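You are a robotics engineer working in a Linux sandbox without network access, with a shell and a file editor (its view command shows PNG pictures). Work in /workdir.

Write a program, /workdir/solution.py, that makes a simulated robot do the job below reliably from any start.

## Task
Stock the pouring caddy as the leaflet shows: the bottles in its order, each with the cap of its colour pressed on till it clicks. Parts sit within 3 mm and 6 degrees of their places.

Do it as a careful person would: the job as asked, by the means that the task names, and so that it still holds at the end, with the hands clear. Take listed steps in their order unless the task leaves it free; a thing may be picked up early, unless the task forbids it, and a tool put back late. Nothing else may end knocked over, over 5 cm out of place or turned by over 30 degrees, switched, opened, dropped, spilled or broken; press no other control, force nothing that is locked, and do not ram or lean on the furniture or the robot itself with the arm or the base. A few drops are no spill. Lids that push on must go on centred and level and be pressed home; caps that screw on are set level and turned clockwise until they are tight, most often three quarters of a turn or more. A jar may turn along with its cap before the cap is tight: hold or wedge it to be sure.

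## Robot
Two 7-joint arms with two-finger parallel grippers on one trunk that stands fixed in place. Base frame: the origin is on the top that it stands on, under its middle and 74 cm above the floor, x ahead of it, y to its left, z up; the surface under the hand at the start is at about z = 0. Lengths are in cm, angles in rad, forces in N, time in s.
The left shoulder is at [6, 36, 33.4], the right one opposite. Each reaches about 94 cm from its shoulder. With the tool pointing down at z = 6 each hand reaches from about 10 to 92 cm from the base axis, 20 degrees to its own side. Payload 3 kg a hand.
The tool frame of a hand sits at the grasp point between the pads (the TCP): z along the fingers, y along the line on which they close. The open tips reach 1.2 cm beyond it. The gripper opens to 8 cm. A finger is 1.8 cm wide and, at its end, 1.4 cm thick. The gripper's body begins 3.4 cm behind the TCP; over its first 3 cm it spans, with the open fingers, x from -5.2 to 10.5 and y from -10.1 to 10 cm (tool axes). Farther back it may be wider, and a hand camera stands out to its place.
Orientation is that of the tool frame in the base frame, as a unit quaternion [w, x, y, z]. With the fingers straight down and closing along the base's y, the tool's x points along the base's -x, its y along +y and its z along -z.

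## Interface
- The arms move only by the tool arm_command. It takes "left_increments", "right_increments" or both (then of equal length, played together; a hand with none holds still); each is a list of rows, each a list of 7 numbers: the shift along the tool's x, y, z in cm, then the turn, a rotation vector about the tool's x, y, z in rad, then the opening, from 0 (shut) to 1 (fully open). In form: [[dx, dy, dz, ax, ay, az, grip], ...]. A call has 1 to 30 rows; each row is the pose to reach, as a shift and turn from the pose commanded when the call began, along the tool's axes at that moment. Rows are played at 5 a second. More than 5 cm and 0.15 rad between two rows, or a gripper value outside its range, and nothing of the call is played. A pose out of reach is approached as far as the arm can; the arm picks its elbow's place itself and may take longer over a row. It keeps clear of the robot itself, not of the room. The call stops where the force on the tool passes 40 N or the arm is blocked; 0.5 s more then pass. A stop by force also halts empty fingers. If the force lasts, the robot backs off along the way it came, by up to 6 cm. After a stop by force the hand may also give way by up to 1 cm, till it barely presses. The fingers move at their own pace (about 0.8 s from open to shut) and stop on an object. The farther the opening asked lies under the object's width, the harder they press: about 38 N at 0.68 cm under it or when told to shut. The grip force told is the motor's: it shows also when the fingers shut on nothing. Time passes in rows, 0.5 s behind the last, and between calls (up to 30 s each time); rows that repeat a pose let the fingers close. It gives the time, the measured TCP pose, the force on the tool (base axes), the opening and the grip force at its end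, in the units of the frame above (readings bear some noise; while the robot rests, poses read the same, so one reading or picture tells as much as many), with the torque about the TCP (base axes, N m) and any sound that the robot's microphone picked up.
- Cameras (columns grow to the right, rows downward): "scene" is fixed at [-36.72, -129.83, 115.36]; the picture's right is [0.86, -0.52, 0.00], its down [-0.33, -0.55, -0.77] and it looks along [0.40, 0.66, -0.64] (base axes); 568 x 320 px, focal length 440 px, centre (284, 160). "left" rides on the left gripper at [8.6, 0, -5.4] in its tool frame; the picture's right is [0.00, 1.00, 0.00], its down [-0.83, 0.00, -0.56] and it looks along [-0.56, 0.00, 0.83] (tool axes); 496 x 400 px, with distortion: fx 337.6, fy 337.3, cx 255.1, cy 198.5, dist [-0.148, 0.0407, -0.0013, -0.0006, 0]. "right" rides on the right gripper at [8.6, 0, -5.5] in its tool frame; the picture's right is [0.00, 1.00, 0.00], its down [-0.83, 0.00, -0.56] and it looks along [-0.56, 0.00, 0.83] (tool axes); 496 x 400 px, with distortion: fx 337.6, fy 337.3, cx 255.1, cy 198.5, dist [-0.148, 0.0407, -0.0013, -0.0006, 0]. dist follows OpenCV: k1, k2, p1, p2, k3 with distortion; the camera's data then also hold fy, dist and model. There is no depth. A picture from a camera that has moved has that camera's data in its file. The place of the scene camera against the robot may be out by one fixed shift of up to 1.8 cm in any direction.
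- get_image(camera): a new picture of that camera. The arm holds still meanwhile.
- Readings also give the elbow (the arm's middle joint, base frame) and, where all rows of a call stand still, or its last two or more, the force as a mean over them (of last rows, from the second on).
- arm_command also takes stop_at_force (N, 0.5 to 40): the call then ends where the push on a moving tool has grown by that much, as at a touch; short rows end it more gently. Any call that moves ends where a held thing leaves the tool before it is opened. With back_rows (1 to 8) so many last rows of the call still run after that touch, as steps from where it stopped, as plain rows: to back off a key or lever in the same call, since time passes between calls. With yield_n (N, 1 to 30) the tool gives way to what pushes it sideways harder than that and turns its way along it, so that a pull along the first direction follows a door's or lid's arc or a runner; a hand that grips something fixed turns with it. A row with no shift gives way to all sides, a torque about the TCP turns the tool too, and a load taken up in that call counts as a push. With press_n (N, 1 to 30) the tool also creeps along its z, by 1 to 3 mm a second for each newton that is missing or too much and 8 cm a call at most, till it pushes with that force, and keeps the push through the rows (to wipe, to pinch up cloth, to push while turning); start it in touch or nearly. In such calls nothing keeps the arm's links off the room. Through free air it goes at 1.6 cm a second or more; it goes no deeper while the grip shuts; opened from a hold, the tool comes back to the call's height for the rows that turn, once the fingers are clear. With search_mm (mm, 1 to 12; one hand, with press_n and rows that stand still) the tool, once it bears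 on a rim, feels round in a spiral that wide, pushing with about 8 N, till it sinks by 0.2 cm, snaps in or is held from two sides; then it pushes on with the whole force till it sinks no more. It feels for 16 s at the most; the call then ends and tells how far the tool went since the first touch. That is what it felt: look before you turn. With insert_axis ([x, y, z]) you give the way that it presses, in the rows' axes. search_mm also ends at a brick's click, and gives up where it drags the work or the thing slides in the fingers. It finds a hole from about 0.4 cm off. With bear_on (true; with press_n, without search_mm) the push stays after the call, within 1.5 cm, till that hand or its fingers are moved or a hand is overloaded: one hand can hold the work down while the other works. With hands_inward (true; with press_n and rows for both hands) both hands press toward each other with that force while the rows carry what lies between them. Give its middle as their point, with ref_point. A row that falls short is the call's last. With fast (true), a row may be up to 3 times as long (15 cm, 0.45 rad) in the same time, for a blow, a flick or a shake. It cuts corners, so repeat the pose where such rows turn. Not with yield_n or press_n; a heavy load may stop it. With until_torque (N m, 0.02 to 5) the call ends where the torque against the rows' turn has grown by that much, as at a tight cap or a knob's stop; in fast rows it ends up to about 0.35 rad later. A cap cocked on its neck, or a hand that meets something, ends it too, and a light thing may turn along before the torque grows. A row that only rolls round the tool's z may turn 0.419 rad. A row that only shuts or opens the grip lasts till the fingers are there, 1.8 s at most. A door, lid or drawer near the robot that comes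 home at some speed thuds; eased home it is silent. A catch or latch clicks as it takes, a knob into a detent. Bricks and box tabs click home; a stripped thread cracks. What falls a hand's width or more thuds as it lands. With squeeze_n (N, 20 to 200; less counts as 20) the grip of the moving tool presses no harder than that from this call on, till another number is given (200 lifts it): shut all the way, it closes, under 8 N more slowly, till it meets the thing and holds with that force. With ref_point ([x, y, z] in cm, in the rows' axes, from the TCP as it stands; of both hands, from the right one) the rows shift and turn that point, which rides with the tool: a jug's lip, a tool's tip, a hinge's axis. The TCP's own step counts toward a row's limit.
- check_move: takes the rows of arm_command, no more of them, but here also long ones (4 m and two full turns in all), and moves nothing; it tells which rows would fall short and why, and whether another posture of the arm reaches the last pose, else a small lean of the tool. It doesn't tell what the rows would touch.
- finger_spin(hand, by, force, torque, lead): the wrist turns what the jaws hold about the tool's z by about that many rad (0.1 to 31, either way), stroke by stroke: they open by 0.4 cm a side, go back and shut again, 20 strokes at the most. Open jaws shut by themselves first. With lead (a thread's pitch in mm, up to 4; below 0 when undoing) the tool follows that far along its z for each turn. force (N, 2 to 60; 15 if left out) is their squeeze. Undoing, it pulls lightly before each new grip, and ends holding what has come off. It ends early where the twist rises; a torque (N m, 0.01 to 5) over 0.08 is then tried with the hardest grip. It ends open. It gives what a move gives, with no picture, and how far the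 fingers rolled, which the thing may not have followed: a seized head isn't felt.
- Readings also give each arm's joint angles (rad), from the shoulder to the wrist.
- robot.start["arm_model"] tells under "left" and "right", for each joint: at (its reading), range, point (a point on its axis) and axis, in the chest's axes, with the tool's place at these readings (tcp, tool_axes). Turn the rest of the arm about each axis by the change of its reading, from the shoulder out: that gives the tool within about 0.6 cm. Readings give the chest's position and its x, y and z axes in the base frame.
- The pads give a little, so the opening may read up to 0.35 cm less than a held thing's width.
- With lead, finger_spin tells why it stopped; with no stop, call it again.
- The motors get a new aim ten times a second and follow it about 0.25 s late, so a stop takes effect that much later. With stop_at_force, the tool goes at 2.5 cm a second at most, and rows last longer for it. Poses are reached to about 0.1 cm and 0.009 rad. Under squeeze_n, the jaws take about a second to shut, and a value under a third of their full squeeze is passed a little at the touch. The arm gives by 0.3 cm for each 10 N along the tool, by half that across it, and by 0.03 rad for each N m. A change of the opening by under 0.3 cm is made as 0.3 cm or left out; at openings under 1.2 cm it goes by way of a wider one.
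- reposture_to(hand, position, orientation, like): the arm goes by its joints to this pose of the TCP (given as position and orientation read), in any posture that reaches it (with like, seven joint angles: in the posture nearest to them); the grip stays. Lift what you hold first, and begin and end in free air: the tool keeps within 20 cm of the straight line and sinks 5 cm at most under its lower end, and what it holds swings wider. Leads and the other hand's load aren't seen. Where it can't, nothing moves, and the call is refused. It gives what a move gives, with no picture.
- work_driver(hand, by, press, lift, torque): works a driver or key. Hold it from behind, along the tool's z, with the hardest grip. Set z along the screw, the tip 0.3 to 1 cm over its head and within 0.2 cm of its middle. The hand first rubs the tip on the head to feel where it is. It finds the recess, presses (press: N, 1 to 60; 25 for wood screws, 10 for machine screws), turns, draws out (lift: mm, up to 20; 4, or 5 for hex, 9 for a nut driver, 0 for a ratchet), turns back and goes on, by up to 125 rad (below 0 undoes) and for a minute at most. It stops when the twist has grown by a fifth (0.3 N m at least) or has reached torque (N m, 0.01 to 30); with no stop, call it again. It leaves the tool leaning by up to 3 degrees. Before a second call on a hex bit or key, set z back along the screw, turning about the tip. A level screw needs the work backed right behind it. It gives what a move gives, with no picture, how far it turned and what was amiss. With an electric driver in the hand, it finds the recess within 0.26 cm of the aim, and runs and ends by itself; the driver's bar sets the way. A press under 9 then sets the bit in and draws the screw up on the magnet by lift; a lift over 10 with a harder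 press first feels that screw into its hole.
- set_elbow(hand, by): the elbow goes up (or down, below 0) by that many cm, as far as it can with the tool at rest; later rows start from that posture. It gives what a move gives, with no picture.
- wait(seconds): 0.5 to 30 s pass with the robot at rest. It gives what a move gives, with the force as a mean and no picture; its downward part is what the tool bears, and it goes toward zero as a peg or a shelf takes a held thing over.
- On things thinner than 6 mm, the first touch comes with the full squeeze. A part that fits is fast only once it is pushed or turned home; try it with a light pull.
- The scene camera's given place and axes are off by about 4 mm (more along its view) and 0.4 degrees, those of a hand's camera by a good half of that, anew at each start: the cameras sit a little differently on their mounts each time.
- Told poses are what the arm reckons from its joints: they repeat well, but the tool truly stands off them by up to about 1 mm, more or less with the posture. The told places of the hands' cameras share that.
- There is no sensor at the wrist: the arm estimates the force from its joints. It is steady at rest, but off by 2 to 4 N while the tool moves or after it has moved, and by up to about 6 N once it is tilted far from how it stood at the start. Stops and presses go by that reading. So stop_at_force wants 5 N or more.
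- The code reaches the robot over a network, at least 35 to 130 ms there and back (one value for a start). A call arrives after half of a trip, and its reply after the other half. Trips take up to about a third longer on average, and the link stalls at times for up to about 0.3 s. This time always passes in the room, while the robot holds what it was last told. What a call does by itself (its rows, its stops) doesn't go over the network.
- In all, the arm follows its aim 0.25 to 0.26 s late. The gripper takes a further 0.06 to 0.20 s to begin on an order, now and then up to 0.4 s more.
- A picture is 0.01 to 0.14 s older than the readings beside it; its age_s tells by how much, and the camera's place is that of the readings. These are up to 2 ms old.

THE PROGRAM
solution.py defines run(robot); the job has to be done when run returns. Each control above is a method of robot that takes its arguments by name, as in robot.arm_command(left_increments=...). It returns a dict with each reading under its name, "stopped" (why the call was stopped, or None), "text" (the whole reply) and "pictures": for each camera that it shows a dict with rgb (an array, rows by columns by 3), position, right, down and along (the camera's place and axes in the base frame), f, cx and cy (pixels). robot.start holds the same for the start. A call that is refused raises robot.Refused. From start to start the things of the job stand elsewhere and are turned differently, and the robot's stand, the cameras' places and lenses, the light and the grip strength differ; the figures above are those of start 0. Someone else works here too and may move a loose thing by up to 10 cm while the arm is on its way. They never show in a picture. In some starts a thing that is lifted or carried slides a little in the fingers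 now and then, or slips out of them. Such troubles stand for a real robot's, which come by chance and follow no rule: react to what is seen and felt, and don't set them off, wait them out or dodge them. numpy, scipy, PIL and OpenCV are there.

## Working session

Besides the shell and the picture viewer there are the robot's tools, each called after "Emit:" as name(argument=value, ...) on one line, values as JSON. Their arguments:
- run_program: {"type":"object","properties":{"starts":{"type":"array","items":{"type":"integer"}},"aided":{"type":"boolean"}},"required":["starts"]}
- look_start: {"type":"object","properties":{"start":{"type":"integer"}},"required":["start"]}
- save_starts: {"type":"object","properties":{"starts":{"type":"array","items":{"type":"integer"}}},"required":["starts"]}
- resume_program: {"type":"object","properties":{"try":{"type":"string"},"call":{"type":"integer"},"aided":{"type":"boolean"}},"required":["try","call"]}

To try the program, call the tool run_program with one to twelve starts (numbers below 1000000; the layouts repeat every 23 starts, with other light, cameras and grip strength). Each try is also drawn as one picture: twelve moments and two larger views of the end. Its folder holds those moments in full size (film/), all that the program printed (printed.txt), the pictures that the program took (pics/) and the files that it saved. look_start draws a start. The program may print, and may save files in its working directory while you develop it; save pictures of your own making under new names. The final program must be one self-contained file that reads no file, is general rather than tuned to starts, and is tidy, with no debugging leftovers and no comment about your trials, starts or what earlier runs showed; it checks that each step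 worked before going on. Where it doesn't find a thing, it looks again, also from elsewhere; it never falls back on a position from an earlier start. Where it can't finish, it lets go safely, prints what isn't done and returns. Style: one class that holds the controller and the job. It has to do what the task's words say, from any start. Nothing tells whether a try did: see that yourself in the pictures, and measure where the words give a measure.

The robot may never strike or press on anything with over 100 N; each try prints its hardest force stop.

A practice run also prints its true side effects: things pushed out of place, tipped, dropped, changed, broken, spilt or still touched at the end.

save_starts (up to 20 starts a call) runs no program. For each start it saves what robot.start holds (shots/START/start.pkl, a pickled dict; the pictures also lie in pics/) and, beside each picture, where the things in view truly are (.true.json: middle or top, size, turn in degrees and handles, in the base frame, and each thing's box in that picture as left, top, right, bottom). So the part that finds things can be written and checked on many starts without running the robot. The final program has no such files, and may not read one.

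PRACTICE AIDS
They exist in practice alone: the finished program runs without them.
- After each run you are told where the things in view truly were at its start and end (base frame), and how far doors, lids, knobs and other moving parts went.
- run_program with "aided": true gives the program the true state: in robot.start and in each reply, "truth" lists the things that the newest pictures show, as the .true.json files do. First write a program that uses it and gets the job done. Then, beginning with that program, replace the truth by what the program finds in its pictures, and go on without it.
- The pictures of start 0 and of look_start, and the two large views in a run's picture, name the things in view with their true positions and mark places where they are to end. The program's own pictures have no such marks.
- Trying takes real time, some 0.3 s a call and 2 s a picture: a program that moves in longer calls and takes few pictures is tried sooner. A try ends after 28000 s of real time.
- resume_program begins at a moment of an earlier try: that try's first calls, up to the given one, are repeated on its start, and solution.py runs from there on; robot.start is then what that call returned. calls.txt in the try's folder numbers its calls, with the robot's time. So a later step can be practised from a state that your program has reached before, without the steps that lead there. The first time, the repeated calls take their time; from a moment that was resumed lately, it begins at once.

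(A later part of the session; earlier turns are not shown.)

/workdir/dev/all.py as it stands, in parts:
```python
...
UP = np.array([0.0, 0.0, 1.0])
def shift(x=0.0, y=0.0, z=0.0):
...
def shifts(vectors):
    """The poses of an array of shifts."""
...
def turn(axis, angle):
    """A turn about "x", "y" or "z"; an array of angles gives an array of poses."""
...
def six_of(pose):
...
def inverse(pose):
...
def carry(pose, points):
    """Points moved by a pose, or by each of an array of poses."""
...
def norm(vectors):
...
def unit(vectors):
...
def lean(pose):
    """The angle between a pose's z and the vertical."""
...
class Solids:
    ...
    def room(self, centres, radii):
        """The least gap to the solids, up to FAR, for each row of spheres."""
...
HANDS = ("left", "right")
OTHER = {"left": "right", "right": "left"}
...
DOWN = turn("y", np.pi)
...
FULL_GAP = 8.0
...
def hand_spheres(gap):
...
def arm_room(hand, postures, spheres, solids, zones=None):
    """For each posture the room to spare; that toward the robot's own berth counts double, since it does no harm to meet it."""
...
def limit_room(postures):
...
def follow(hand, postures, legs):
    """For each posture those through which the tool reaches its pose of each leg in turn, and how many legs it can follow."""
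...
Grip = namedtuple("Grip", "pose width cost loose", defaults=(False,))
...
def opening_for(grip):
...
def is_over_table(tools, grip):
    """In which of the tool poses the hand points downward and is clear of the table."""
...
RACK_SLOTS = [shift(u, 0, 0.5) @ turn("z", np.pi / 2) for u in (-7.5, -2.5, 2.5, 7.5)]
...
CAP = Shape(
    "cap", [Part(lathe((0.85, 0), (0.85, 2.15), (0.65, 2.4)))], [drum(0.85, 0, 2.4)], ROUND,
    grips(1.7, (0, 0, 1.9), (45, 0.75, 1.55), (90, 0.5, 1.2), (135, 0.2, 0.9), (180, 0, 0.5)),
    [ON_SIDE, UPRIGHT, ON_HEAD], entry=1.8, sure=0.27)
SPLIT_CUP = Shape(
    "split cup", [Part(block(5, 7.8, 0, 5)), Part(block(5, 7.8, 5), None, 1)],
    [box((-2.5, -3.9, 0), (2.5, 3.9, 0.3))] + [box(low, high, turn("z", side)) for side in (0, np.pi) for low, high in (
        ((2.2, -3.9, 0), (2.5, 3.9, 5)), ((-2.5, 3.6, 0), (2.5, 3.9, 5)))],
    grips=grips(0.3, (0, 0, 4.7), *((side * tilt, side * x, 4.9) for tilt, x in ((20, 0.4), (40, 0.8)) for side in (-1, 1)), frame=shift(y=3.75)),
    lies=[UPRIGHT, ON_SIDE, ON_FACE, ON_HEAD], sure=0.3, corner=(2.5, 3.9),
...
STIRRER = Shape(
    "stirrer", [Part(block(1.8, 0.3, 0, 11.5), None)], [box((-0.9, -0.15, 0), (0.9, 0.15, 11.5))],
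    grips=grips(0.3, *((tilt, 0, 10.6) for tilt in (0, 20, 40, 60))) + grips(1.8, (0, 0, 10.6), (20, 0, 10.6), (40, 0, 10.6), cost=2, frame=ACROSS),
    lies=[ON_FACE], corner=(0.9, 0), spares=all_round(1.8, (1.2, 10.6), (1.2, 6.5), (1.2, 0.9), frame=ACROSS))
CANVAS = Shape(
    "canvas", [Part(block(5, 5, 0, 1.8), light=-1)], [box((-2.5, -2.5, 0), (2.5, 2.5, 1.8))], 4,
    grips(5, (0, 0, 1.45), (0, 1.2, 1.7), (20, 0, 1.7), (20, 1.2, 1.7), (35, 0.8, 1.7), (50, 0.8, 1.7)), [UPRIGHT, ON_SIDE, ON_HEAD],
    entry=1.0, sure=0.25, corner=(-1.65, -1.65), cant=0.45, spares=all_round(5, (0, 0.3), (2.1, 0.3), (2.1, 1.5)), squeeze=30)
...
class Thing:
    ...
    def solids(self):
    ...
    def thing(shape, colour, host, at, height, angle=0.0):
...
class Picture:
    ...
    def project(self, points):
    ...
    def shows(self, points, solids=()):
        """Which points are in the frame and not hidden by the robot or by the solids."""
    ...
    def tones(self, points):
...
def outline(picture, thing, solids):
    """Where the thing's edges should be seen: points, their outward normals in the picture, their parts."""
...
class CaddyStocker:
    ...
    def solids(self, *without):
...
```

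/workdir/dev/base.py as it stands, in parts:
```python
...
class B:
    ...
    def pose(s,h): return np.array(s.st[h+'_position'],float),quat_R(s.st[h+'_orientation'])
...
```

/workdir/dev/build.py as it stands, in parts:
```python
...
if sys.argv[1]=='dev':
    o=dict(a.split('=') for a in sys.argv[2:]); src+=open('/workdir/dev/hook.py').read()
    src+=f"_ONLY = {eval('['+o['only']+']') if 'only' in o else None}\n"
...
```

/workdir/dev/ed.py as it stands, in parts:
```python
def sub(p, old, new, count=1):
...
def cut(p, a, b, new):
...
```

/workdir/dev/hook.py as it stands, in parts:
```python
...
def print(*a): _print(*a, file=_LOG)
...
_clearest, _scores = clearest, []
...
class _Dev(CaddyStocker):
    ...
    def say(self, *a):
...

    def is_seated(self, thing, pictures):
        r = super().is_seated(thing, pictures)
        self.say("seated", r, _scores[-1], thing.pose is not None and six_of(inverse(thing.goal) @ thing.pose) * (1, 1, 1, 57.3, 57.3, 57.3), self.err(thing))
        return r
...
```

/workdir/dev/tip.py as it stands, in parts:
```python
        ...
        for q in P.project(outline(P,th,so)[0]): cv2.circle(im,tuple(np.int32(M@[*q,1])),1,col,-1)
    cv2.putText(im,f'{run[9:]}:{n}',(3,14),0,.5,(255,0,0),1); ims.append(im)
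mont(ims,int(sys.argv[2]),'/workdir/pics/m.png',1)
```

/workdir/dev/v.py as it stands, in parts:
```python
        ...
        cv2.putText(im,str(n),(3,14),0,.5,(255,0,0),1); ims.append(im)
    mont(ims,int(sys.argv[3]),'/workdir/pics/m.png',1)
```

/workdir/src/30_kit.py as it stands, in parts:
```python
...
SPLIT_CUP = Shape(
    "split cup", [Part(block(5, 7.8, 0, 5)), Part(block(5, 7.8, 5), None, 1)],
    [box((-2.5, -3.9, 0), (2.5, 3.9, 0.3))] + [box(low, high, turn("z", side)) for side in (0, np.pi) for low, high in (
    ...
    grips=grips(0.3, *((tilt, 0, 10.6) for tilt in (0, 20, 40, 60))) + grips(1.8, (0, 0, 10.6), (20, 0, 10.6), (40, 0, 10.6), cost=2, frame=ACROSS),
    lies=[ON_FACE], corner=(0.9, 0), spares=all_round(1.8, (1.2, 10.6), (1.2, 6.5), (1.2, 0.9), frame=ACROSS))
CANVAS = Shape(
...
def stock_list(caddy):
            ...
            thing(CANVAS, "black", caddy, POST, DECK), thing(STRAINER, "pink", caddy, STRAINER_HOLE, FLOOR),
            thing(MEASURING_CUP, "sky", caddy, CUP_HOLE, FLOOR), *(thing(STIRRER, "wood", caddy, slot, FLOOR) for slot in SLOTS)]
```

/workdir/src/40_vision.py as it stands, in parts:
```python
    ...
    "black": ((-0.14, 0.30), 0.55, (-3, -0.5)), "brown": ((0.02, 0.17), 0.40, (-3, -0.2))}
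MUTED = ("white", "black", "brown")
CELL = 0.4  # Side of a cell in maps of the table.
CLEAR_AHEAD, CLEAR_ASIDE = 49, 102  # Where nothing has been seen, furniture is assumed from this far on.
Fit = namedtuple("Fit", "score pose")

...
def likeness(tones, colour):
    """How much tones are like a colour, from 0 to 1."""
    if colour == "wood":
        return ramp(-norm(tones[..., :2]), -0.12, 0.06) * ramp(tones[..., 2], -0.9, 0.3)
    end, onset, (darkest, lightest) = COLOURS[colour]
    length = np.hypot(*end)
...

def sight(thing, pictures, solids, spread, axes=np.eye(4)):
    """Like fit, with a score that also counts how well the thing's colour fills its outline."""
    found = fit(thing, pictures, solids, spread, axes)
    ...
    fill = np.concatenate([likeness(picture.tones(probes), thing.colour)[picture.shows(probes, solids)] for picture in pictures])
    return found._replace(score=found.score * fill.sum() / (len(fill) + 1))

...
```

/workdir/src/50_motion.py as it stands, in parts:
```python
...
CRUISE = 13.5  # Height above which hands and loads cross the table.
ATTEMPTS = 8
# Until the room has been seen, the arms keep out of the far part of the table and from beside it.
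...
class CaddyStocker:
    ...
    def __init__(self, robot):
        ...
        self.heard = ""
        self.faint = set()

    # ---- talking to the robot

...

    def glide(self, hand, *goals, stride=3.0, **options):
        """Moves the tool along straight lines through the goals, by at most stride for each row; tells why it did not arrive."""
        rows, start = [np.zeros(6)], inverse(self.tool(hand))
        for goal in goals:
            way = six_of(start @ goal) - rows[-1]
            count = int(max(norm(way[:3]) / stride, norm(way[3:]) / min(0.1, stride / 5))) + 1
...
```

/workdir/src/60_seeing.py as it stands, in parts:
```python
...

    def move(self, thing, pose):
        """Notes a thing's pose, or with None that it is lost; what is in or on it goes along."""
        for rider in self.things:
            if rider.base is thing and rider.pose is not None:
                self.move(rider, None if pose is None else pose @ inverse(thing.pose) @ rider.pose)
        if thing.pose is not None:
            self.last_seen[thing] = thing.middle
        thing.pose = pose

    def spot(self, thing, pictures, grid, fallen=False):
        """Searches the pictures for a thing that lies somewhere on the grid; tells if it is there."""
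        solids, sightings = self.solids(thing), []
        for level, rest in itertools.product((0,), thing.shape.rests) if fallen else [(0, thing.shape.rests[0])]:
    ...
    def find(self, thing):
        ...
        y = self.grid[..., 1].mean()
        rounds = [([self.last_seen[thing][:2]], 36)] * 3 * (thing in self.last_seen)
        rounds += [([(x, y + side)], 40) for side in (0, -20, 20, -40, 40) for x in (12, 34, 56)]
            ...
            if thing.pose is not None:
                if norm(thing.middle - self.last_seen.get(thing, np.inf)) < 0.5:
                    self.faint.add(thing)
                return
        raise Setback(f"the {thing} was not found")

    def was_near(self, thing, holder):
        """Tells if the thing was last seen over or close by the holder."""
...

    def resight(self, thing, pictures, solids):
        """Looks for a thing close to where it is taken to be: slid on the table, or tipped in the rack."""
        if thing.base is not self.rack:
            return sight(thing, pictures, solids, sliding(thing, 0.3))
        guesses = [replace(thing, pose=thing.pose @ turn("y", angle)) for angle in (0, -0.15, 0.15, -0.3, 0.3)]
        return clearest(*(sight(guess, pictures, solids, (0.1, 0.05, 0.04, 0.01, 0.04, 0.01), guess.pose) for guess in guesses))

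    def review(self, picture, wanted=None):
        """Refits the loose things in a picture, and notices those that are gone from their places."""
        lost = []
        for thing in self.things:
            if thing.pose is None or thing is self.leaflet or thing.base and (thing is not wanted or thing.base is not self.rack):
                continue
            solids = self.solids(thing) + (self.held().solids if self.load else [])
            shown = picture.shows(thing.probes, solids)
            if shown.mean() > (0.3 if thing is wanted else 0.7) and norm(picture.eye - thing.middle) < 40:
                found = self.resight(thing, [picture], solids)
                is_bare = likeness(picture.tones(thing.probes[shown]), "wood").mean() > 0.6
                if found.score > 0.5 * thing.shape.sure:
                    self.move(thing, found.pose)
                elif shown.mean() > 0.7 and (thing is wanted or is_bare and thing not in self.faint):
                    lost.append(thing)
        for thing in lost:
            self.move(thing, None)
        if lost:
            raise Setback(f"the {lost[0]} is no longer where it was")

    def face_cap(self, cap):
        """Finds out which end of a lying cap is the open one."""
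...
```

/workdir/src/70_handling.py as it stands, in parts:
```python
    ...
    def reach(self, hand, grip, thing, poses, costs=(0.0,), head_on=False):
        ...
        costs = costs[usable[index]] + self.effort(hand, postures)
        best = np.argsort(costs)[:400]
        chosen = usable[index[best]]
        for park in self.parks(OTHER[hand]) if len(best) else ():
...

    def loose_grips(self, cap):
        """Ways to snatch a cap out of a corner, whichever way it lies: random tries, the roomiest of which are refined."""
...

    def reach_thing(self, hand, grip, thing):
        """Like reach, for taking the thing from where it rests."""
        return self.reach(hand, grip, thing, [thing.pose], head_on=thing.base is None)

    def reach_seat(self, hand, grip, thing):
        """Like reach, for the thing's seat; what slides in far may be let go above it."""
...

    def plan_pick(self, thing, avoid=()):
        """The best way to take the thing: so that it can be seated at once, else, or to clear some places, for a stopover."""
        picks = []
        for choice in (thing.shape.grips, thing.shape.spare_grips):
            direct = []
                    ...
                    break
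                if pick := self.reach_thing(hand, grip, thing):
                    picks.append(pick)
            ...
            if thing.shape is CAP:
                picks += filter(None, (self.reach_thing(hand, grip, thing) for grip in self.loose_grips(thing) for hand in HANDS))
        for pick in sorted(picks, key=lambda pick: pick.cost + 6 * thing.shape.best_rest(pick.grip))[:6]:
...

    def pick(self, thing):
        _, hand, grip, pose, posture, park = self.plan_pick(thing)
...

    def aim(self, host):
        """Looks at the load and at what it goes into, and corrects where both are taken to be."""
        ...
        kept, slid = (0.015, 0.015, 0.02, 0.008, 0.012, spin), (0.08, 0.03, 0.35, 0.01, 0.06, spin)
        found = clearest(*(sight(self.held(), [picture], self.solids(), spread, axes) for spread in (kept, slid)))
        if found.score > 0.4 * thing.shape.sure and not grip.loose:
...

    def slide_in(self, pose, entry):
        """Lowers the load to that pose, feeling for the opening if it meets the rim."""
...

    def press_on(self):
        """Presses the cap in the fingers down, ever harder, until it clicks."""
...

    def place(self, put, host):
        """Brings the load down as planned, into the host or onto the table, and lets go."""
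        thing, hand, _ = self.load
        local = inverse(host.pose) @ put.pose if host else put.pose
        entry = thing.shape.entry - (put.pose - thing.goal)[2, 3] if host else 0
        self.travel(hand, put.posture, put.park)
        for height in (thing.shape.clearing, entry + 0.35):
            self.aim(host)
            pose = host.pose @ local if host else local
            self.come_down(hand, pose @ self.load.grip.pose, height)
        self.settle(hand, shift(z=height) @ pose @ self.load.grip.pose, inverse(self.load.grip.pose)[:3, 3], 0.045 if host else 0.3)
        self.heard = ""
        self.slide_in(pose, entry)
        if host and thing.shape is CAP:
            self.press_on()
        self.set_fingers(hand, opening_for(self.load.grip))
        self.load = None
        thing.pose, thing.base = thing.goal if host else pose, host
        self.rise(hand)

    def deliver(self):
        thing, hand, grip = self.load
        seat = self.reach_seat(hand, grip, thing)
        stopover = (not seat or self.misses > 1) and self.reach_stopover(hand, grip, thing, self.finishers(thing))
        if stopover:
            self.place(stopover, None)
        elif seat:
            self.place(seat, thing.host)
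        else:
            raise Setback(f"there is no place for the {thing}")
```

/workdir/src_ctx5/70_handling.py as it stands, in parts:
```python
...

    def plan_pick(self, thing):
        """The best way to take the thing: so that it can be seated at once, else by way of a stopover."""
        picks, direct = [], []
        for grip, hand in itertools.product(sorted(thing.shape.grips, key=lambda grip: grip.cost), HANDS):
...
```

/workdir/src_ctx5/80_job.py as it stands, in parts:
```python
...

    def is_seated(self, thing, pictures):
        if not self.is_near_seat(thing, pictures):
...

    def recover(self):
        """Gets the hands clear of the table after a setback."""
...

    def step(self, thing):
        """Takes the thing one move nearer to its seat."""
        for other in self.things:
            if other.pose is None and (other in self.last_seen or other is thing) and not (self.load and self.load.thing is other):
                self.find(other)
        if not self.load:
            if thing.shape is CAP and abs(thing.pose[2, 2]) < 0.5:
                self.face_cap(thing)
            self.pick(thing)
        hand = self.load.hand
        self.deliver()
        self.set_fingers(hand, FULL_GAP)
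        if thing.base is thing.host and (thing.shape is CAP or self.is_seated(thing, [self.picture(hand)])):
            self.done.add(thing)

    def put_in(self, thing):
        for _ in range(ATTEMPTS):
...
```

```bash
cd /workdir/dev && python3 - <<'EOF'
from ed import *
H='70_handling.py'
cut(H,'    def loose_grips(','    def reach_thing(','''    def snatches(self, cap):
        """Ways to get a cap out of a corner with a loose grip, whichever way it lies: random tries, of which the roomiest breed."""
        low, high = np.array([(0, -1.1, -0.9, 0.5), (2 * np.pi, 1.1, 0.9, 0.85)])
        grip = Grip(shift(z=1.8) @ DOWN, 2.8, 5, True)
        spheres, scene = hand_spheres(opening_for(grip)), self.obstacles(cap)
        tries = self.rng.uniform(low, high, (2500, 4))
        for count in (80, 60, 0):
            yaws, tilts, offsets, heights = tries.T
            tools = shift(*cap.middle) @ turn("z", yaws) @ shifts(np.c_[offsets, 0 * offsets, heights]) @ turn("y", tilts) @ DOWN
            gaps = scene.room(carry(tools, spheres[:, :3]), spheres[:, 3]) - 9 * ~is_over_table(tools, grip)
            order = np.argsort(-np.minimum(gaps, 0.6) - self.rng.uniform(0, 0.1, len(gaps)))
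            tries = np.clip(tries[order[:count]].repeat(12, 0) + self.rng.normal(size=(12 * count, 4)) * (0.1, 0.07, 0.15, 0.1), low, high)
        stand_in, chosen = replace(cap, shape=replace(CAP, spins=1)), order[:240]
        poses, costs = tools[chosen] @ inverse(grip.pose), 3 * offsets[chosen] ** 2 + 3 * (heights[chosen] - 0.5)
        found = filter(None, (self.reach(hand, grip, stand_in, poses[part::2], costs[part::2], True) for hand in HANDS for part in (0, 1)))
        return [pick._replace(pose=cap.pose, grip=grip._replace(pose=inverse(cap.pose) @ pick.pose @ grip.pose)) for pick in found]

''')
sub(H,'''        best = np.argsort(costs)[:400]
''','''        order = np.argsort(costs)
        best = np.r_[order[:300], order[300::len(order) // 400 + 1]]
''')
sub(H,"picks += filter(None, (self.reach_thing(hand, grip, thing) for grip in self.loose_grips(thing) for hand in HANDS))","picks += self.snatches(thing)")
cut(H,'    def reach_thing(','    def reach_seat(','')
sub(H,"self.reach_thing(hand, grip, thing)","self.reach(hand, grip, thing, [thing.pose], head_on=thing.base is None)")
EOF
cat > t35.py <<'EOF'
from t33 import *
for a in sys.argv[1:]:
    k,i=map(int,a.split(':')); c,t=due(k,i); c.done=set(c.stock[:i])
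    for n in range(3):
        t0=time.time(); print(a,[(p.hand[0],round(p.cost),round(np.degrees(lean(p.pose@p.grip.pose@DOWN))),bool(c.reach_stopover(p.hand,p.grip,t))) for p in c.snatches(t)],round(time.time()-t0))
EOF
export OMP_NUM_THREADS=1 OPENBLAS_NUM_THREADS=1; python3 t35.py 0:7 0:8 22:8 > /tmp/a.txt & python3 t35.py 22:7 4:11 3:9 19:7; wait; cat /tmp/a.txt
```

```text
22:7 [('l', 12, 53, True), ('l', 12, 53, True), ('r', 14, 31, True), ('r', 13, 32, True)] 4
22:7 [('l', 12, 52, True), ('l', 12, 32, True), ('r', 14, 33, True), ('r', 14, 31, True)] 5
22:7 [('l', 12, 53, True), ('l', 13, 32, True), ('r', 13, 32, True), ('r', 14, 31, True)] 5
4:11 [('l', 10, 19, True), ('l', 10, 19, True), ('r', 12, 24, True), ('r', 12, 19, True)] 5
4:11 [('l', 10, 17, True), ('l', 11, 13, True), ('r', 12, 20, True), ('r', 12, 23, True)] 6
4:11 [('l', 10, 13, True), ('l', 10, 19, True), ('r', 12, 22, True), ('r', 11, 20, True)] 6
3:9 [('l', 10, 10, True), ('l', 10, 11, True), ('r', 12, 10, True), ('r', 12, 11, True)] 5
3:9 [('l', 10, 11, True), ('l', 10, 10, True), ('r', 11, 11, True), ('r', 12, 10, True)] 4
3:9 [('l', 10, 10, True), ('l', 10, 12, True), ('r', 12, 10, True), ('r', 12, 12, True)] 4
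19:7 [('l', 8, 34, True), ('l', 9, 40, True), ('r', 9, 34, True), ('r', 8, 40, True)] 7
19:7 [('l', 8, 38, True), ('l', 9, 44, True), ('r', 8, 40, True), ('r', 9, 37, True)] 7
19:7 [('l', 8, 42, True), ('l', 8, 35, True), ('r', 8, 42, True), ('r', 8, 35, True)] 6
0:7 [] 1
0:7 [] 1
0:7 [] 1
0:8 [('r', 8, 53, True), ('r', 8, 52, True)] 3
0:8 [('r', 9, 53, True), ('r', 9, 53, True)] 2
0:8 [('r', 8, 51, True), ('r', 9, 53, True)] 2
22:8 [('l', 14, 27, True), ('l', 14, 27, True)] 2
22:8 [('l', 14, 27, True), ('l', 14, 26, True)] 2
22:8 [('l', 15, 28, True), ('l', 14, 26, True)] 2
```

```bash
cd /workdir/dev && python3 - <<'EOF'
from ed import *
M='50_motion.py'
sub(M,'''    def glide(self, hand, *goals, stride=3.0, **options):
        """Moves the tool along straight lines through the goals, by at most stride for each row; tells why it did not arrive."""
        rows, start = [np.zeros(6)], inverse(self.tool(hand))
        for goal in goals:
            way = six_of(start @ goal) - rows[-1]''','''    def glide(self, hand, *goals, stride=3.0, start=None, **options):
        """Moves the tool along straight lines through the goals, by at most stride for each row; tells why it did not arrive.

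        The moves count from where the tool is, or from start: where it would be if nothing pressed on it.
        """
        rows, start = [np.zeros(6)], self.tool(hand) if start is None else start
        for goal in goals:
            way = six_of(inverse(start) @ goal) - rows[-1]''')
sub(M,"ATTEMPTS = 8","ATTEMPTS, PASSES = 10, 3")
H='70_handling.py'
cut(H,'    def pick(self','    def aim(','''    def pick(self, thing, way):
        _, hand, grip, pose, posture, park, lift = way
        hold, clearing = inverse(thing.pose) @ pose @ grip.pose, thing.shape.clearing
        self.travel(hand, posture, park)
        self.review(self.picture(hand), thing)
        if norm((thing.pose @ hold - pose @ grip.pose)[:3, 3]) > 1.2:
            raise Setback(f"the {thing} has shifted")
        self.opening[hand] = opening_for(grip)
        self.come_down(hand, thing.pose @ hold, lift, clearing)
        self.review(self.picture(hand), thing)
        goal = thing.pose @ hold
        self.approach(hand, shift(*(clearing - 0.5) * lift) @ goal, goal, stride=0.7, stop_at_force=7)
        self.settle(hand, goal, np.zeros(3), 0.13)
        slack = inverse(goal) @ self.tool(hand)
        self.set_fingers(hand, 0, squeeze_n=thing.shape.squeeze)
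        self.load = Load(thing, hand, grip._replace(pose=grip.pose @ shift(slack[0, 3], 0, slack[2, 3])))
        self.move(thing, None)
        thing.base, self.misses = None, 0
        self.check_load()
        self.rise(hand)
        self.check_load()

''')
cut(H,'    def slide_in(','    def press_on(','''    def edge_in(self, rim):
        """Works a sharp-edged load over the rim, one corner first; where that meets the rim, it tries a little to the side."""
        thing, hand, grip = self.load
        corners, steps = (np.array(column) for column in zip(*thing.shape.ways_in))
        tools = rim @ steps @ grip.pose
        canted = follow(hand, np.tile(self.posture(hand), (len(tools), 1)), [tools[:, 1]] * 2)[0][:, -1]
        gaps = np.minimum(arm_room(hand, canted, hand_spheres(grip.width), *self.scene(hand, self.posture(OTHER[hand]), 0)), 20 * limit_room(canted).min(1) - 0.5)
        best = np.argmax(np.minimum(gaps, 1) - 0.1 * norm((corners - grip.pose[:3, 3])[:, :2]))
        if gaps[best] < 0:
            return
        aside = unit(np.cross(UP, rim[:3, :3] @ corners[best]))
        for offset in (0, 0.09, -0.09, 0.18, -0.18):
            goal = shift(*offset * aside) @ tools[best, 0]
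            self.approach(hand, shift(z=0.4 * bool(offset)) @ self.tool(hand), goal, stride=0.7)
            self.settle(hand, goal, carry(inverse(grip.pose), [corners[best]])[0], 0.045)
            _, dipped, pressed, upright, centred = tools[best] @ inverse(tools[best, 0]) @ self.tool(hand)
            if not self.glide(hand, dipped, stride=0.2, stop_at_force=6):
                self.glide(hand, pressed, stride=0.2, start=dipped)
                if not self.glide(hand, upright, centred, stride=0.2, start=pressed, stop_at_force=12):
                    return
                break
        self.misses += 1
        raise Setback(f"the {thing} does not go in")

    def slide_in(self, pose, entry):
        """Lowers the load to that pose, feeling for the opening if it meets the rim."""
        thing, hand, _ = self.load
        for force in (7, 14):
            self.glide(hand, shift(z=pose[2, 3] - self.held().pose[2, 3] - 0.1) @ self.tool(hand), stride=0.4, stop_at_force=force)
            self.check_load()
            off = (self.held().pose - pose)[:3, 3]
            if off[2] < max(0.4, min(0.8, entry / 2)) and norm(off[:2]) < 0.7:
                return
            if force == 7 and off[2] > entry - 0.6 > 0:
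                self.play(hand, np.zeros((2, 6)), press_n=8, search_mm=min(4 + 2 * self.misses, 9), insert_axis=(-self.tool(hand)[2, :3]).tolist())
                self.check_load()
        self.misses += 1
        raise Setback(f"the {thing} does not go in")

''')
cut(H,'    def place(',None,'''    def place(self, put, host):
        """Brings the load down as planned, into the host or onto the table, and lets go."""
        thing, hand, _ = self.load
        local = inverse(host.pose) @ put.pose if host else put.pose
        entry = thing.shape.entry - (put.pose - thing.goal)[2, 3] if host else 0
        self.travel(hand, put.posture, put.park)
        for height in (thing.shape.clearing, entry + 0.35):
            self.aim(host)
            pose = host.pose @ local if host else local
            self.come_down(hand, pose @ self.load.grip.pose, UP, height)
        if host and thing.shape.corner and self.misses % 3 < 2:
            self.edge_in(shift(z=entry) @ pose)
        else:
            self.settle(hand, shift(z=height) @ pose @ self.load.grip.pose, inverse(self.load.grip.pose)[:3, 3], 0.045 if host else 0.3)
        self.heard = ""
        self.slide_in(pose, entry)
        if host and thing.shape is CAP:
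            self.press_on()
            self.done.add(thing)
        self.set_fingers(hand, opening_for(self.load.grip))
        self.load = None
        self.move(thing, thing.goal if host else pose)
        thing.base = host
        self.rise(hand)
        self.set_fingers(hand, FULL_GAP)

    def take(self, thing):
        """Picks the thing up or, if it is hemmed in, the nearest of its neighbours that can be moved."""
        loose = [other for other in self.stock if other.pose is not None and other.base is None and other is not thing]
        for other in [thing] + sorted(loose, key=lambda other: norm(other.middle - thing.middle)):
            if norm(other.middle - thing.middle) < 22 and (way := self.plan_pick(other, [] if other is thing else [thing.middle])):
                return self.pick(other, way)
        raise Setback(f"neither hand can take the {thing} to its place")

    def deliver(self, due):
        """Seats the load if it is the thing that is due and the grip allows it, else puts it down on the table."""
        thing, hand, grip = self.load
        seat = thing is due and self.reach_seat(hand, grip, thing)
        avoid = [] if thing is due else [due.middle]
        if stopover := (not seat or self.misses > 1) and self.reach_stopover(hand, grip, thing, avoid):
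            self.place(stopover, None)
        elif seat:
            self.place(seat, thing.host)
        else:
            raise Setback(f"there is no place for the {thing}")

''')
S='60_seeing.py'
cut(S,'    def move(','    def spot(','''    def move(self, thing, pose):
        """Notes a thing's pose, or with None that it is lost or lifted; what is in or on it goes along."""
        old, thing.pose = thing.pose, pose
        if old is not None:
            self.last_seen[thing] = carry(old, [thing.shape.middle])[0]
        for rider in self.things:
            if rider.base is thing and pose is not None and rider in self.done:
                self.move(rider, rider.goal)
            elif rider.base is thing and rider.pose is not None:
                self.move(rider, None if pose is None else pose @ inverse(old) @ rider.pose)

''')
J='80_job.py'
cut(J,'    def is_seated(','    def recover(','''    def is_seated(self, thing):
        """Tells if the thing was last seen in its seat."""
        if thing.pose is None or thing.base is not thing.host or thing.shape is CAP:
            return False
        off = inverse(thing.goal) @ thing.pose
        return norm(off[:3, 3]) < 0.35 and lean(off) < 0.09

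''')
cut(J,'    def step(','    def put_in(','''    def step(self, thing):
        """Takes the thing one move nearer to its seat."""
        self.find_lost(thing)
        if not self.load and not self.is_seated(thing):
            if thing.shape is CAP and abs(thing.pose[2, 2]) < 0.5:
                self.face_cap(thing)
            self.take(thing)
        if self.load:
            hand = self.load.hand
            self.deliver(thing)
            if thing.base is thing.host and thing not in self.done and not self.is_near_seat(thing, [self.picture(hand)]):
                self.move(thing, None)
        if self.is_seated(thing):
            self.done.add(thing)

''')
sub(S,'''    def was_near(''','''    def find_lost(self, due):
        """Finds what has got lost, since it may be in the way; only the thing that is due must be found."""
        for thing in self.things:
            if thing.pose is None and thing not in self.done and not (self.load and self.load.thing is thing):
                if thing in (due, due.host, self.caddy):
                    self.find(thing)
                elif thing in self.last_seen and thing not in self.given_up:
                    self.given_up.add(thing)
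                    with suppress(Setback):
                        self.find(thing)

    def was_near(''')
sub(S,'''                if norm(thing.middle - self.last_seen.get(thing, np.inf)) < 0.5:
                    self.faint.add(thing)
                return''','''                if norm(thing.middle - self.last_seen.get(thing, np.inf)) < 0.5:
                    self.faint.add(thing)
                self.given_up.discard(thing)
                return''')
sub(S,"rounds = [([self.last_seen[thing][:2]], 36)] * 3 * (thing in self.last_seen)","rounds = [([self.last_seen[thing][:2]], 36)] * 3 if thing in self.last_seen else []")
sub(M,"        self.faint = set()\n","        self.faint = set()\n        self.given_up = set()\n")
EOF
for s in 0 5 6 10 11; do grep -n -A3 "== .*split cup" ../runs/014_start$s/log.txt | sed -n 1,4p | cut -c1-150; done; grep -n -B6 -m2 "orange bottle is no longer" ../runs/014_start9/log.txt | cut -c1-170;  grep -n -B3 -m2 "stirrer has shifted" ../runs/014_start8/log.txt | cut -c1-170
```

```text
270:== [673] t=1103 real=1212 white split cup
271-  [673] pick white split cup [ 36.42 -40.57   2.5 ] right lean 0 w0.3 cost 2.3 q[-2.55  0.79  2.09  2.92 -0.89  0.92 -2.66] cpu 0.3
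272-  [681] resight white split cup 0.69 d [-0.05 -0.06  0.    0.    0.    0.24]
273-  [684] resight white split cup 0.46 d [ 0.07 -0.    0.    0.    0.   -0.2 ]
250:== [656] t=1007 real=1086 white split cup
251-  [656] pick white split cup [ 49.47 -28.07   2.5 ] right lean 0 w0.3 cost 0.8 q[-0.59  0.04  0.77  2.46 -0.05  0.66 -1.58] cpu 0.2
252-  [661] resight white split cup 0.27 d [0.01 0.07 0.   0.   0.   0.39]
253-  [664] resight white split cup 0.10 d [ 0.03  0.    0.    0.    0.   -0.  ]
252:== [585] t=808 real=886 white split cup
253-  [585] pick white split cup [ 28.05 -12.47   2.5 ] left lean 0 w0.3 cost 0.9 q[ 0.65  0.2   0.42  2.24 -0.13  0.72 -3.31] cpu 0.3
254-  [588] resight white split cup 0.19 d [0.13 0.07 0.   0.   0.   0.54]
255-  [591] resight white split cup 0.10 d [ 0.1   0.02  0.    0.    0.   -0.09]
404:== [700] t=1104 real=1109 white split cup
405-  [700] pick white split cup [ 39.55 -26.78   2.5 ] right lean 0 w0.3 cost 1.2 q[-0.49 -0.41  0.74  2.83  0.44  0.67 -0.58] cpu 0.3
406-  [701] TEXT hardest press of base, trunk or arm so far: 56 N
407-  [702] TEXT hardest press of base, trunk or arm so far: 56 N
235:== [618] t=964 real=912 white split cup
236-  [618] pick white split cup [ 53.32 -32.66   2.5 ] right lean 0 w0.3 cost 0.8 q[-0.13  0.03  0.13  2.45 -0.01  0.66 -3.37] cpu 0.1
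237-  [621] resight white split cup 0.52 d [ 0.22  0.21  0.    0.    0.   -0.07]
238-  [624] resight white split cup 0.10 d [-0.06 -0.03  0.    0.    0.   -0.15]
47-  [140] settle x0 miss [-0.03  0.04  0.02] rot [0.19 0.23 0.24] 
48-  [141] release at [ 0.04 -0.04  0.02] F [1.6 1.2 4.3]
49-  [146] seated True [0.39 0.39 0.1 ] [ 0.03 -0.01  0.02 -0.5  -0.39 -0.  ] purple bottle err [-0.11  0.    0.02] tilt 0
50-== [146] t=207 real=238 orange bottle
51-  [146] pick orange bottle [ 7.19 47.74  4.9 ] left lean 60 w3.6 cost 6.1 q[-1.85 -0.28  0.18  2.91  0.15  1.55  0.03] cpu 0.4
52-  [154] resight orange bottle 0.05 d [-0.07 -0.05  0.    0.    0.    0.  ]
53:orange bottle: the orange bottle is no longer where it was
54-== [154] t=221 real=250 orange bottle
55-  [167] pick orange bottle [ 7.17 47.68  4.9 ] left lean 60 w3.6 cost 5.9 q[-1.02 -0.36 -0.75  2.92 -0.03  1.53  0.26] cpu 0.3
56-  [171] resight orange bottle 0.05 d [-0.01 -0.02  0.    0.    0.    0.  ]
57:orange bottle: the orange bottle is no longer where it was
329-== [751] t=1132 real=1249 wood stirrer
330-  [751] pick wood stirrer [48.83 -1.35  6.25] right lean 0 w1.8 cost 2.8 q[ 0.57  0.12  0.11  2.17 -0.02  0.86 -0.96] cpu 0.2
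331-  [754] resight wood stirrer 0.10 d [ 0.02 -0.01 -0.01  0.16 17.59 -0.03]
332:wood stirrer: the wood stirrer has shifted
333-== [754] t=1136 real=1253 wood stirrer
334-  [754] pick wood stirrer [50.57 -1.31  5.97] right lean 42 w0.3 cost 4.4 q[ 0.59  0.09  0.05  2.33 -1.41  0.37 -1.31] cpu 0.4
335-  [758] resight wood stirrer 0.16 d [  0.     0.03   0.    -0.32 -16.78  -0.08]
336:wood stirrer: the wood stirrer has shifted
```

```bash
cd /workdir/dev && export OMP_NUM_THREADS=1 OPENBLAS_NUM_THREADS=1; cat > zz.py <<'EOF'
"zz.py half cols RUN:call:idx ... : zoom round a thing, with its outline as known before the fit"
from v import *
ims=[]; half=int(sys.argv[1]); W=135; sc=W/half; runs={}
for spec in sys.argv[3:]:
    run,n,i=spec.split(':'); R=runs.setdefault(run,None) or Run(run); runs[run]=R; n=max(k for k in R.shots if k<=int(n)); P=R.picture(n); c=R.world(n); t=c.stock[int(i)]
    if c.load and c.load.thing is t: t=c.held()
    u=P.project([t.middle])[0]; M=np.array([[-sc,0,W+sc*u[0]],[0,-sc,W+sc*u[1]]])
    im=cv2.warpAffine(P.data['rgb'],M,(2*W,2*W),flags=cv2.INTER_CUBIC)
    for q in P.project(outline(P,t,c.solids(t))[0])[::2]: cv2.circle(im,tuple(np.int32(M@[*q,1])),1,(0,255,0),-1)
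    cv2.putText(im,f'{run[9:]}:{n}',(3,14),0,.5,(255,0,0),1); ims.append(im)
mont(ims,int(sys.argv[2]),'/workdir/pics/m.png',1)
EOF
python3 zz.py 150 4 014_start5:661:12 014_start5:664:12 014_start6:591:12 014_start11:624:12 014_start9:154:4 014_start9:171:4 014_start8:754:18 014_start8:758:18
```

```text
(no output)
```

View /workdir/pics/m.png

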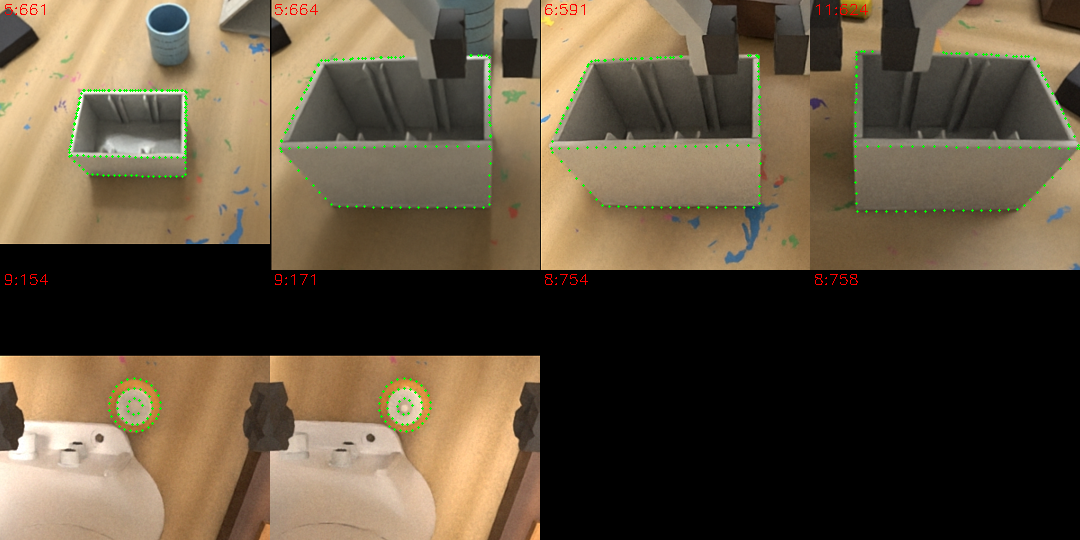

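```bash
cd /workdir/dev && export OMP_NUM_THREADS=1 OPENBLAS_NUM_THREADS=1; grep -h "resight wood stirrer" ../runs/014_start*/log.txt | awk '{print $5}' | sort -n | tr '\n' ' '; grep -n "stirrer" ../runs/014_start5/log.txt | grep -i "seated\|not in\|release" | cut -c1-200 | head; python3 zz.py 130 4 014_start8:754:19 014_start8:758:19 014_start7:977:18 014_start7:980:18 014_start7:1009:19 014_start7:1012:19 014_start8:762:19 014_start8:766:19
```

```text
0.06 0.10 0.10 0.11 0.13 0.13 0.14 0.14 0.15 0.16 0.17 0.17 0.19 0.22 0.22 0.23 0.24 0.25 0.28 0.29 0.30 0.31 0.34 0.34 0.35 0.35 0.35 0.35 0.41 0.42 0.43 0.44 0.47 0.48 0.48 0.48 0.49 0.49 0.51 0.52 0.53 0.58 0.60 0.70 0.76 337:  [874] seated True [0.62 0.59 0.51] [-0.    0.03  0.   -0.08  0.01  0.08] wood stirrer err [-0.01  0.05 -0.05] tilt 0
385:  [954] seated True [0.12 0.07 0.11] [-0.    0.04  0.    0.07  0.    0.2 ] wood stirrer err [ 3.39 -1.14 -0.05] tilt 0
```

View /workdir/pics/m.png

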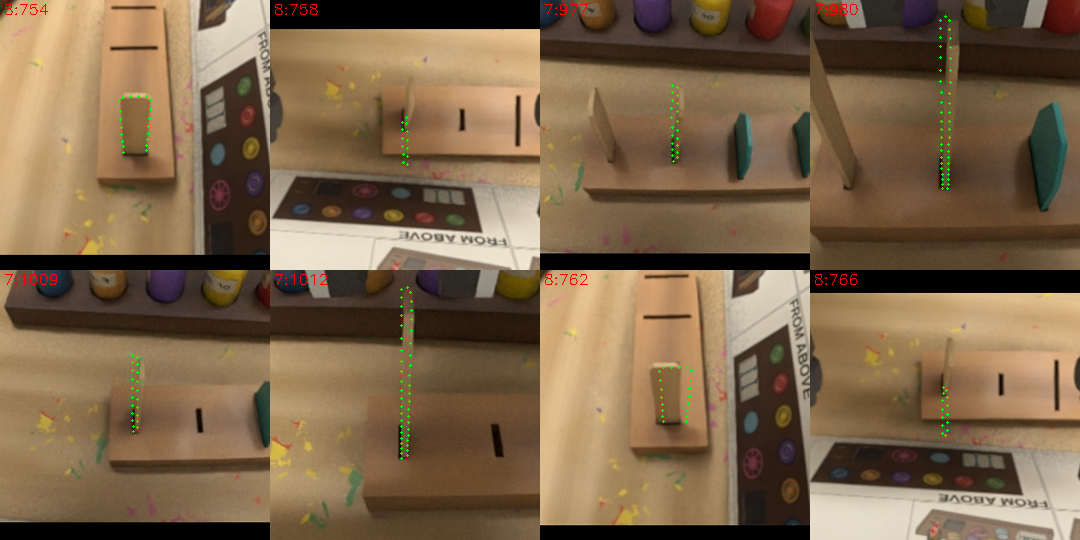

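```bash
cd /workdir/dev && export OMP_NUM_THREADS=1 OPENBLAS_NUM_THREADS=1; cat > t36.py <<'EOF'
from v import *
import collections; D=collections.defaultdict(list)
for s in range(12):
    R=Run(f'014_start{s}')
    for n in [n for n in R.shots if n in R.notes][40::2]:
        c=R.world(n); P=None
        def add(k,pts,so):
            global P
            P=P or R.picture(n); m=P.shows(pts,so)
            if m.mean()>.6 and norm(P.eye-pts.mean(0))<45: D[k].append(np.median(P.tones(pts[m]),0))
        if c.load and c.load.thing.shape in(STIRRER,SPLIT_CUP,CANVAS): add('held '+c.load.thing.shape.name,c.held().probes,[])
        for t in c.stock:
            if t.pose is not None and t.shape in(STIRRER,SPLIT_CUP,CANVAS): add(('seat ' if t.base is c.caddy else 'free ')+t.shape.name,t.probes,c.solids(t))
        if c.caddy.pose is not None: add('deck',carry(c.caddy.pose,[(u,v,3.2) for u in(-6.6,0,6.5,13.5) for v in(-6.8,.5)]),c.solids(c.caddy))
        if c.rack.pose is not None:
            for t,sl in zip([c.stock[i] for i in(13,14,18,19)],RACK_SLOTS):
                add('slot '+('full ' if t.base is c.rack else 'empty ')+t.shape.name,carry(c.rack.pose@sl,[(x,0,2) for x in np.linspace(-.5,.5,5)]),c.solids(c.rack,t))
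for k in sorted(D): a=np.array(D[k]); print(k.ljust(20),len(a),*[np.percentile(a[:,i],[3,25,50,75,97]).round(2) for i in range(3)])
EOF
python3 t36.py
```

```text
deck                 202 [-0.03 -0.01  0.02  0.04  0.06] [0.13 0.17 0.18 0.21 0.23] [-0.94 -0.74 -0.6  -0.48 -0.36]
free canvas          102 [-0.16 -0.15 -0.14 -0.13 -0.07] [0.21 0.29 0.3  0.31 0.34] [-1.25 -0.93 -0.79 -0.73 -0.5 ]
free split cup       101 [-0.16 -0.14 -0.12 -0.1  -0.07] [0.16 0.18 0.2  0.22 0.26] [-0.7  -0.45 -0.24 -0.07  0.13]
free stirrer         197 [-0.1   0.06  0.08  0.09  0.13] [-0.14 -0.09 -0.08 -0.04  0.21] [-1.13 -0.52 -0.44 -0.35 -0.2 ]
held canvas          19 [-0.14 -0.1  -0.09 -0.08 -0.06] [0.22 0.24 0.25 0.26 0.29] [-1.58 -1.45 -1.38 -1.34 -1.14]
held split cup       18 [-0.12 -0.1  -0.08 -0.07 -0.02] [0.06 0.15 0.16 0.19 0.23] [-0.33 -0.22 -0.08  0.03  0.1 ]
held stirrer         25 [0.04 0.05 0.07 0.08 0.09] [-0.11 -0.07 -0.06 -0.05 -0.03] [-0.55 -0.49 -0.4  -0.38 -0.28]
seat canvas          107 [-0.15 -0.11 -0.1  -0.09 -0.07] [0.25 0.27 0.28 0.29 0.32] [-1.29 -1.08 -0.88 -0.77 -0.68]
seat stirrer         43 [-0.    0.05  0.06  0.08  0.09] [-0.09 -0.07 -0.03 -0.02  0.09] [-0.79 -0.69 -0.62 -0.44 -0.22]
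slot empty divider   111 [0.11 0.16 0.19 0.24 0.31] [-0.39 -0.27 -0.17 -0.12 -0.06] [-1.89 -1.28 -1.18 -1.02 -0.48]
slot empty stirrer   56 [-0.    0.12  0.17  0.23  0.32] [-0.47 -0.27 -0.14 -0.08  0.03] [-2.   -1.25 -0.87 -0.49 -0.06]
slot full divider    151 [-0.98 -0.66 -0.39 -0.16  0.02] [-0.05  0.07  0.13  0.19  0.24] [-1.48 -1.   -0.8  -0.66 -0.3 ]
slot full stirrer    266 [-0.11  0.08  0.11  0.13  0.2 ] [-0.22 -0.12 -0.09 -0.06  0.27] [-1.35 -0.83 -0.65 -0.53 -0.21]
```

```bash
cd /workdir/dev && python3 - <<'EOF'
from ed import *
V='40_vision.py'
sub(V,'''MUTED = ("white", "black", "brown")
''','''MUTED = ("white", "black", "brown")
# Woods lie in a patch round a tone instead.
WOODS = {"wood": ((0, 0), 0.12, -0.9), "birch": ((0.06, -0.05), 0.13, -1.2)}
''')
sub(V,'''    if colour == "wood":
        return ramp(-norm(tones[..., :2]), -0.12, 0.06) * ramp(tones[..., 2], -0.9, 0.3)
''','''    if colour in WOODS:
        middle, width, darkest = WOODS[colour]
        return ramp(-norm(tones[..., :2] - middle), -width, 0.06) * ramp(tones[..., 2], darkest, 0.3)
''')
sub(V,'''def sight(thing, pictures, solids, spread, axes=np.eye(4)):
    """Like fit, with a score that also counts how well the thing's colour fills its outline."""''','''def sight(thing, pictures, solids, spread, axes=np.eye(4), trust=0.0):
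    """Like fit, with a score that also counts how well the thing's colour fills its outline, or else only by the share trust."""''')
sub(V,"found.score * fill.sum() / (len(fill) + 1))","found.score * (trust + (1 - trust) * fill.sum() / (len(fill) + 1)))")
K='30_kit.py'
sub(K,'''[Part(block(5, 7.8, 0, 5)), Part''','''[Part(block(5, 7.8, 0, 5), None), Part''')
sub(K,'''thing(STIRRER, "wood"''','''thing(STIRRER, "birch"''')
sub(K,'''lies=[ON_FACE], corner=(0.9, 0),''','''lies=[ON_FACE], sure=0.3, corner=(0.9, 0),''')
S='60_seeing.py'
cut(S,'    def resight(','    def face_cap(','''    def resight(self, thing, pictures, solids):
        """Looks for a thing close to where it is taken to be: slid on the table, or leaning in the rack."""
        if thing.base is self.rack:
            return sight(thing, pictures, solids, (0.08, 0.04, 0.04, 0.025, 0.012, 0.01), thing.pose, TRUST)
        return sight(thing, pictures, solids, sliding(thing, 0.3), trust=TRUST)

    def review(self, picture, wanted=None):
        """Refits the loose things in a picture, and notices those that are gone from their places."""
        lost = []
        for thing in self.things:
            if thing.pose is None or thing is self.leaflet or thing.base and (thing is not wanted or thing.base is not self.rack):
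                continue
            solids = self.solids(thing) + (self.held().solids if self.load else [])
            shown = picture.shows(thing.probes, solids)
            if shown.mean() > (0.3 if thing is wanted else 0.7) and norm(picture.eye - thing.middle) < 40:
                found = self.resight(thing, [picture], solids)
                is_bare = likeness(picture.tones(thing.probes[shown]), "wood").mean() > 0.6
                if found.score > 0.5 * thing.shape.sure:
                    self.move(thing, found.pose)
                elif shown.mean() > 0.7 and not thing.base and thing not in self.faint and (thing is wanted or is_bare):
                    lost.append(thing)
        for thing in lost:
            self.move(thing, None)
        if lost:
            raise Setback(f"the {lost[0]} is no longer where it was")

''')
sub(V,'Fit = namedtuple("Fit", "score pose")','TRUST = 0.35  # What edges count without the colour, for a thing that is expected there.\nFit = namedtuple("Fit", "score pose")')
sub('70_handling.py',"sight(self.held(), [picture], self.solids(), spread, axes)","sight(self.held(), [picture], self.solids(), spread, axes, TRUST)")
EOF
python3 - <<'EOF'
p='/workdir/dev/hook.py'; s=open(p).read()
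s=s.replace('''    def plan_pick(self, thing):
        t = _time.process_time(); r = super().plan_pick(thing)
''','''    def plan_pick(self, thing, avoid=()):
        t = _time.process_time(); r = super().plan_pick(thing, avoid)
        if not r: return self.say(f"no pick for {thing} {thing.middle}")
''')
s=s.replace('''    def is_seated(self, thing, pictures):
        r = super().is_seated(thing, pictures)
        self.say("seated", r, _scores[-1], thing.pose''','''    def edge_in(self, rim):
        self._rim = rim
        try: super().edge_in(rim)
        finally: self._rim = None

    _rim = None
    def glide(self, hand, *goals, **options):
        r = super().glide(hand, *goals, **options)
        if r and "falls short" in r: self.say("SHORT", six_of(inverse(goals[-1]) @ self.tool(hand)), self.posture(hand))
        if self._rim is not None and options.get("stride") == 0.2:
            d = six_of(inverse(self._rim) @ self.held().pose); g = six_of(inverse(self._rim) @ goals[-1] @ inverse(self.load.grip.pose))
            self.say(f"edge at {d[:3]} {(d[3:] * 57.3).round(1)} lag {(d - g)[:3]} F {self._rim[:3, :3].T @ self.read(hand, 'wrist_force')}")
        return r

    def is_near_seat(self, thing, pictures):
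        r = super().is_near_seat(thing, pictures)
        self.say("seated", r and self.is_seated(thing), _scores[-1], thing.pose''')
open(p,'w').write(s)
EOF
cat > e3.py <<'EOF'

_work = _Dev.work
def _drops(self):
    _work(self)
    self.notes.append(("drops", self.robot.n))
    rng = np.random.default_rng(int(abs(self.caddy.middle[1]) * 100))
    for i in (int(rng.integers(6)), 6 + int(rng.integers(6)), 19, 18, 17, 16, 15, 14, 13, 12):
        t = self.stock[i]; self.done.discard(t); self.current = t
        try:
            if t.pose is None: continue
            way = self.plan_pick(t)
            if not way: continue
            self.pick(t, way); hand = self.load.hand
            for _ in range(30):
                target = self.caddy.middle + rng.uniform((-14, -38, 0), (16, 38, 0)); tool = self.tool(hand); tool[:2, 3] = target[:2]; tool[2, 3] += 1.5
                Q, _i = solve_postures(hand, tool[None])
                if len(Q): Q = Q[arm_room(hand, Q, self.spheres(hand), *self.scene(hand, self.posture(OTHER[hand]), 10)) > 1.5]
                if len(Q): self.swing(hand, Q[np.argmin(self.effort(hand, Q))]); break
            self.last_seen[t] = self.held().middle; self.opening[hand] = FULL_GAP; self.load = None
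            self.play(hand, [np.r_[rng.normal(size=3) * (1, 1, 0), rng.normal(size=3) * 0.03] * k for k in (0.6, 1.2, 1.8)])
            self.call("wait", seconds=2); n = self.robot.n; pics = []
            for _ in range(3): pics += self.overview([self.last_seen[t][:2]], 36, pics)
            tr = self.true_of(t, self.last_seen[t])
            print("DROP", i, n, self.robot.n, self.last_seen[t], tr and {k: tr[k] for k in tr if k != "box"})
        except Setback as e:
            print("drop failed", t, e); self.recover()
            if self.load: self.set_fingers(self.load.hand, FULL_GAP); self.load = None
    self.notes = [n for n in self.notes if n[0] != "drops"]
_Dev.work = _drops
EOF
cd /workdir && python3 dev/build.py final && python3 dev/lint.py solution.py; python3 dev/build.py dev only=12,13,14,15,16,17,18,19 exp=dev/e3.py
```

```text
1659 lines
unused PASSES
unknown attrs {'FAR'}
1866 lines
```

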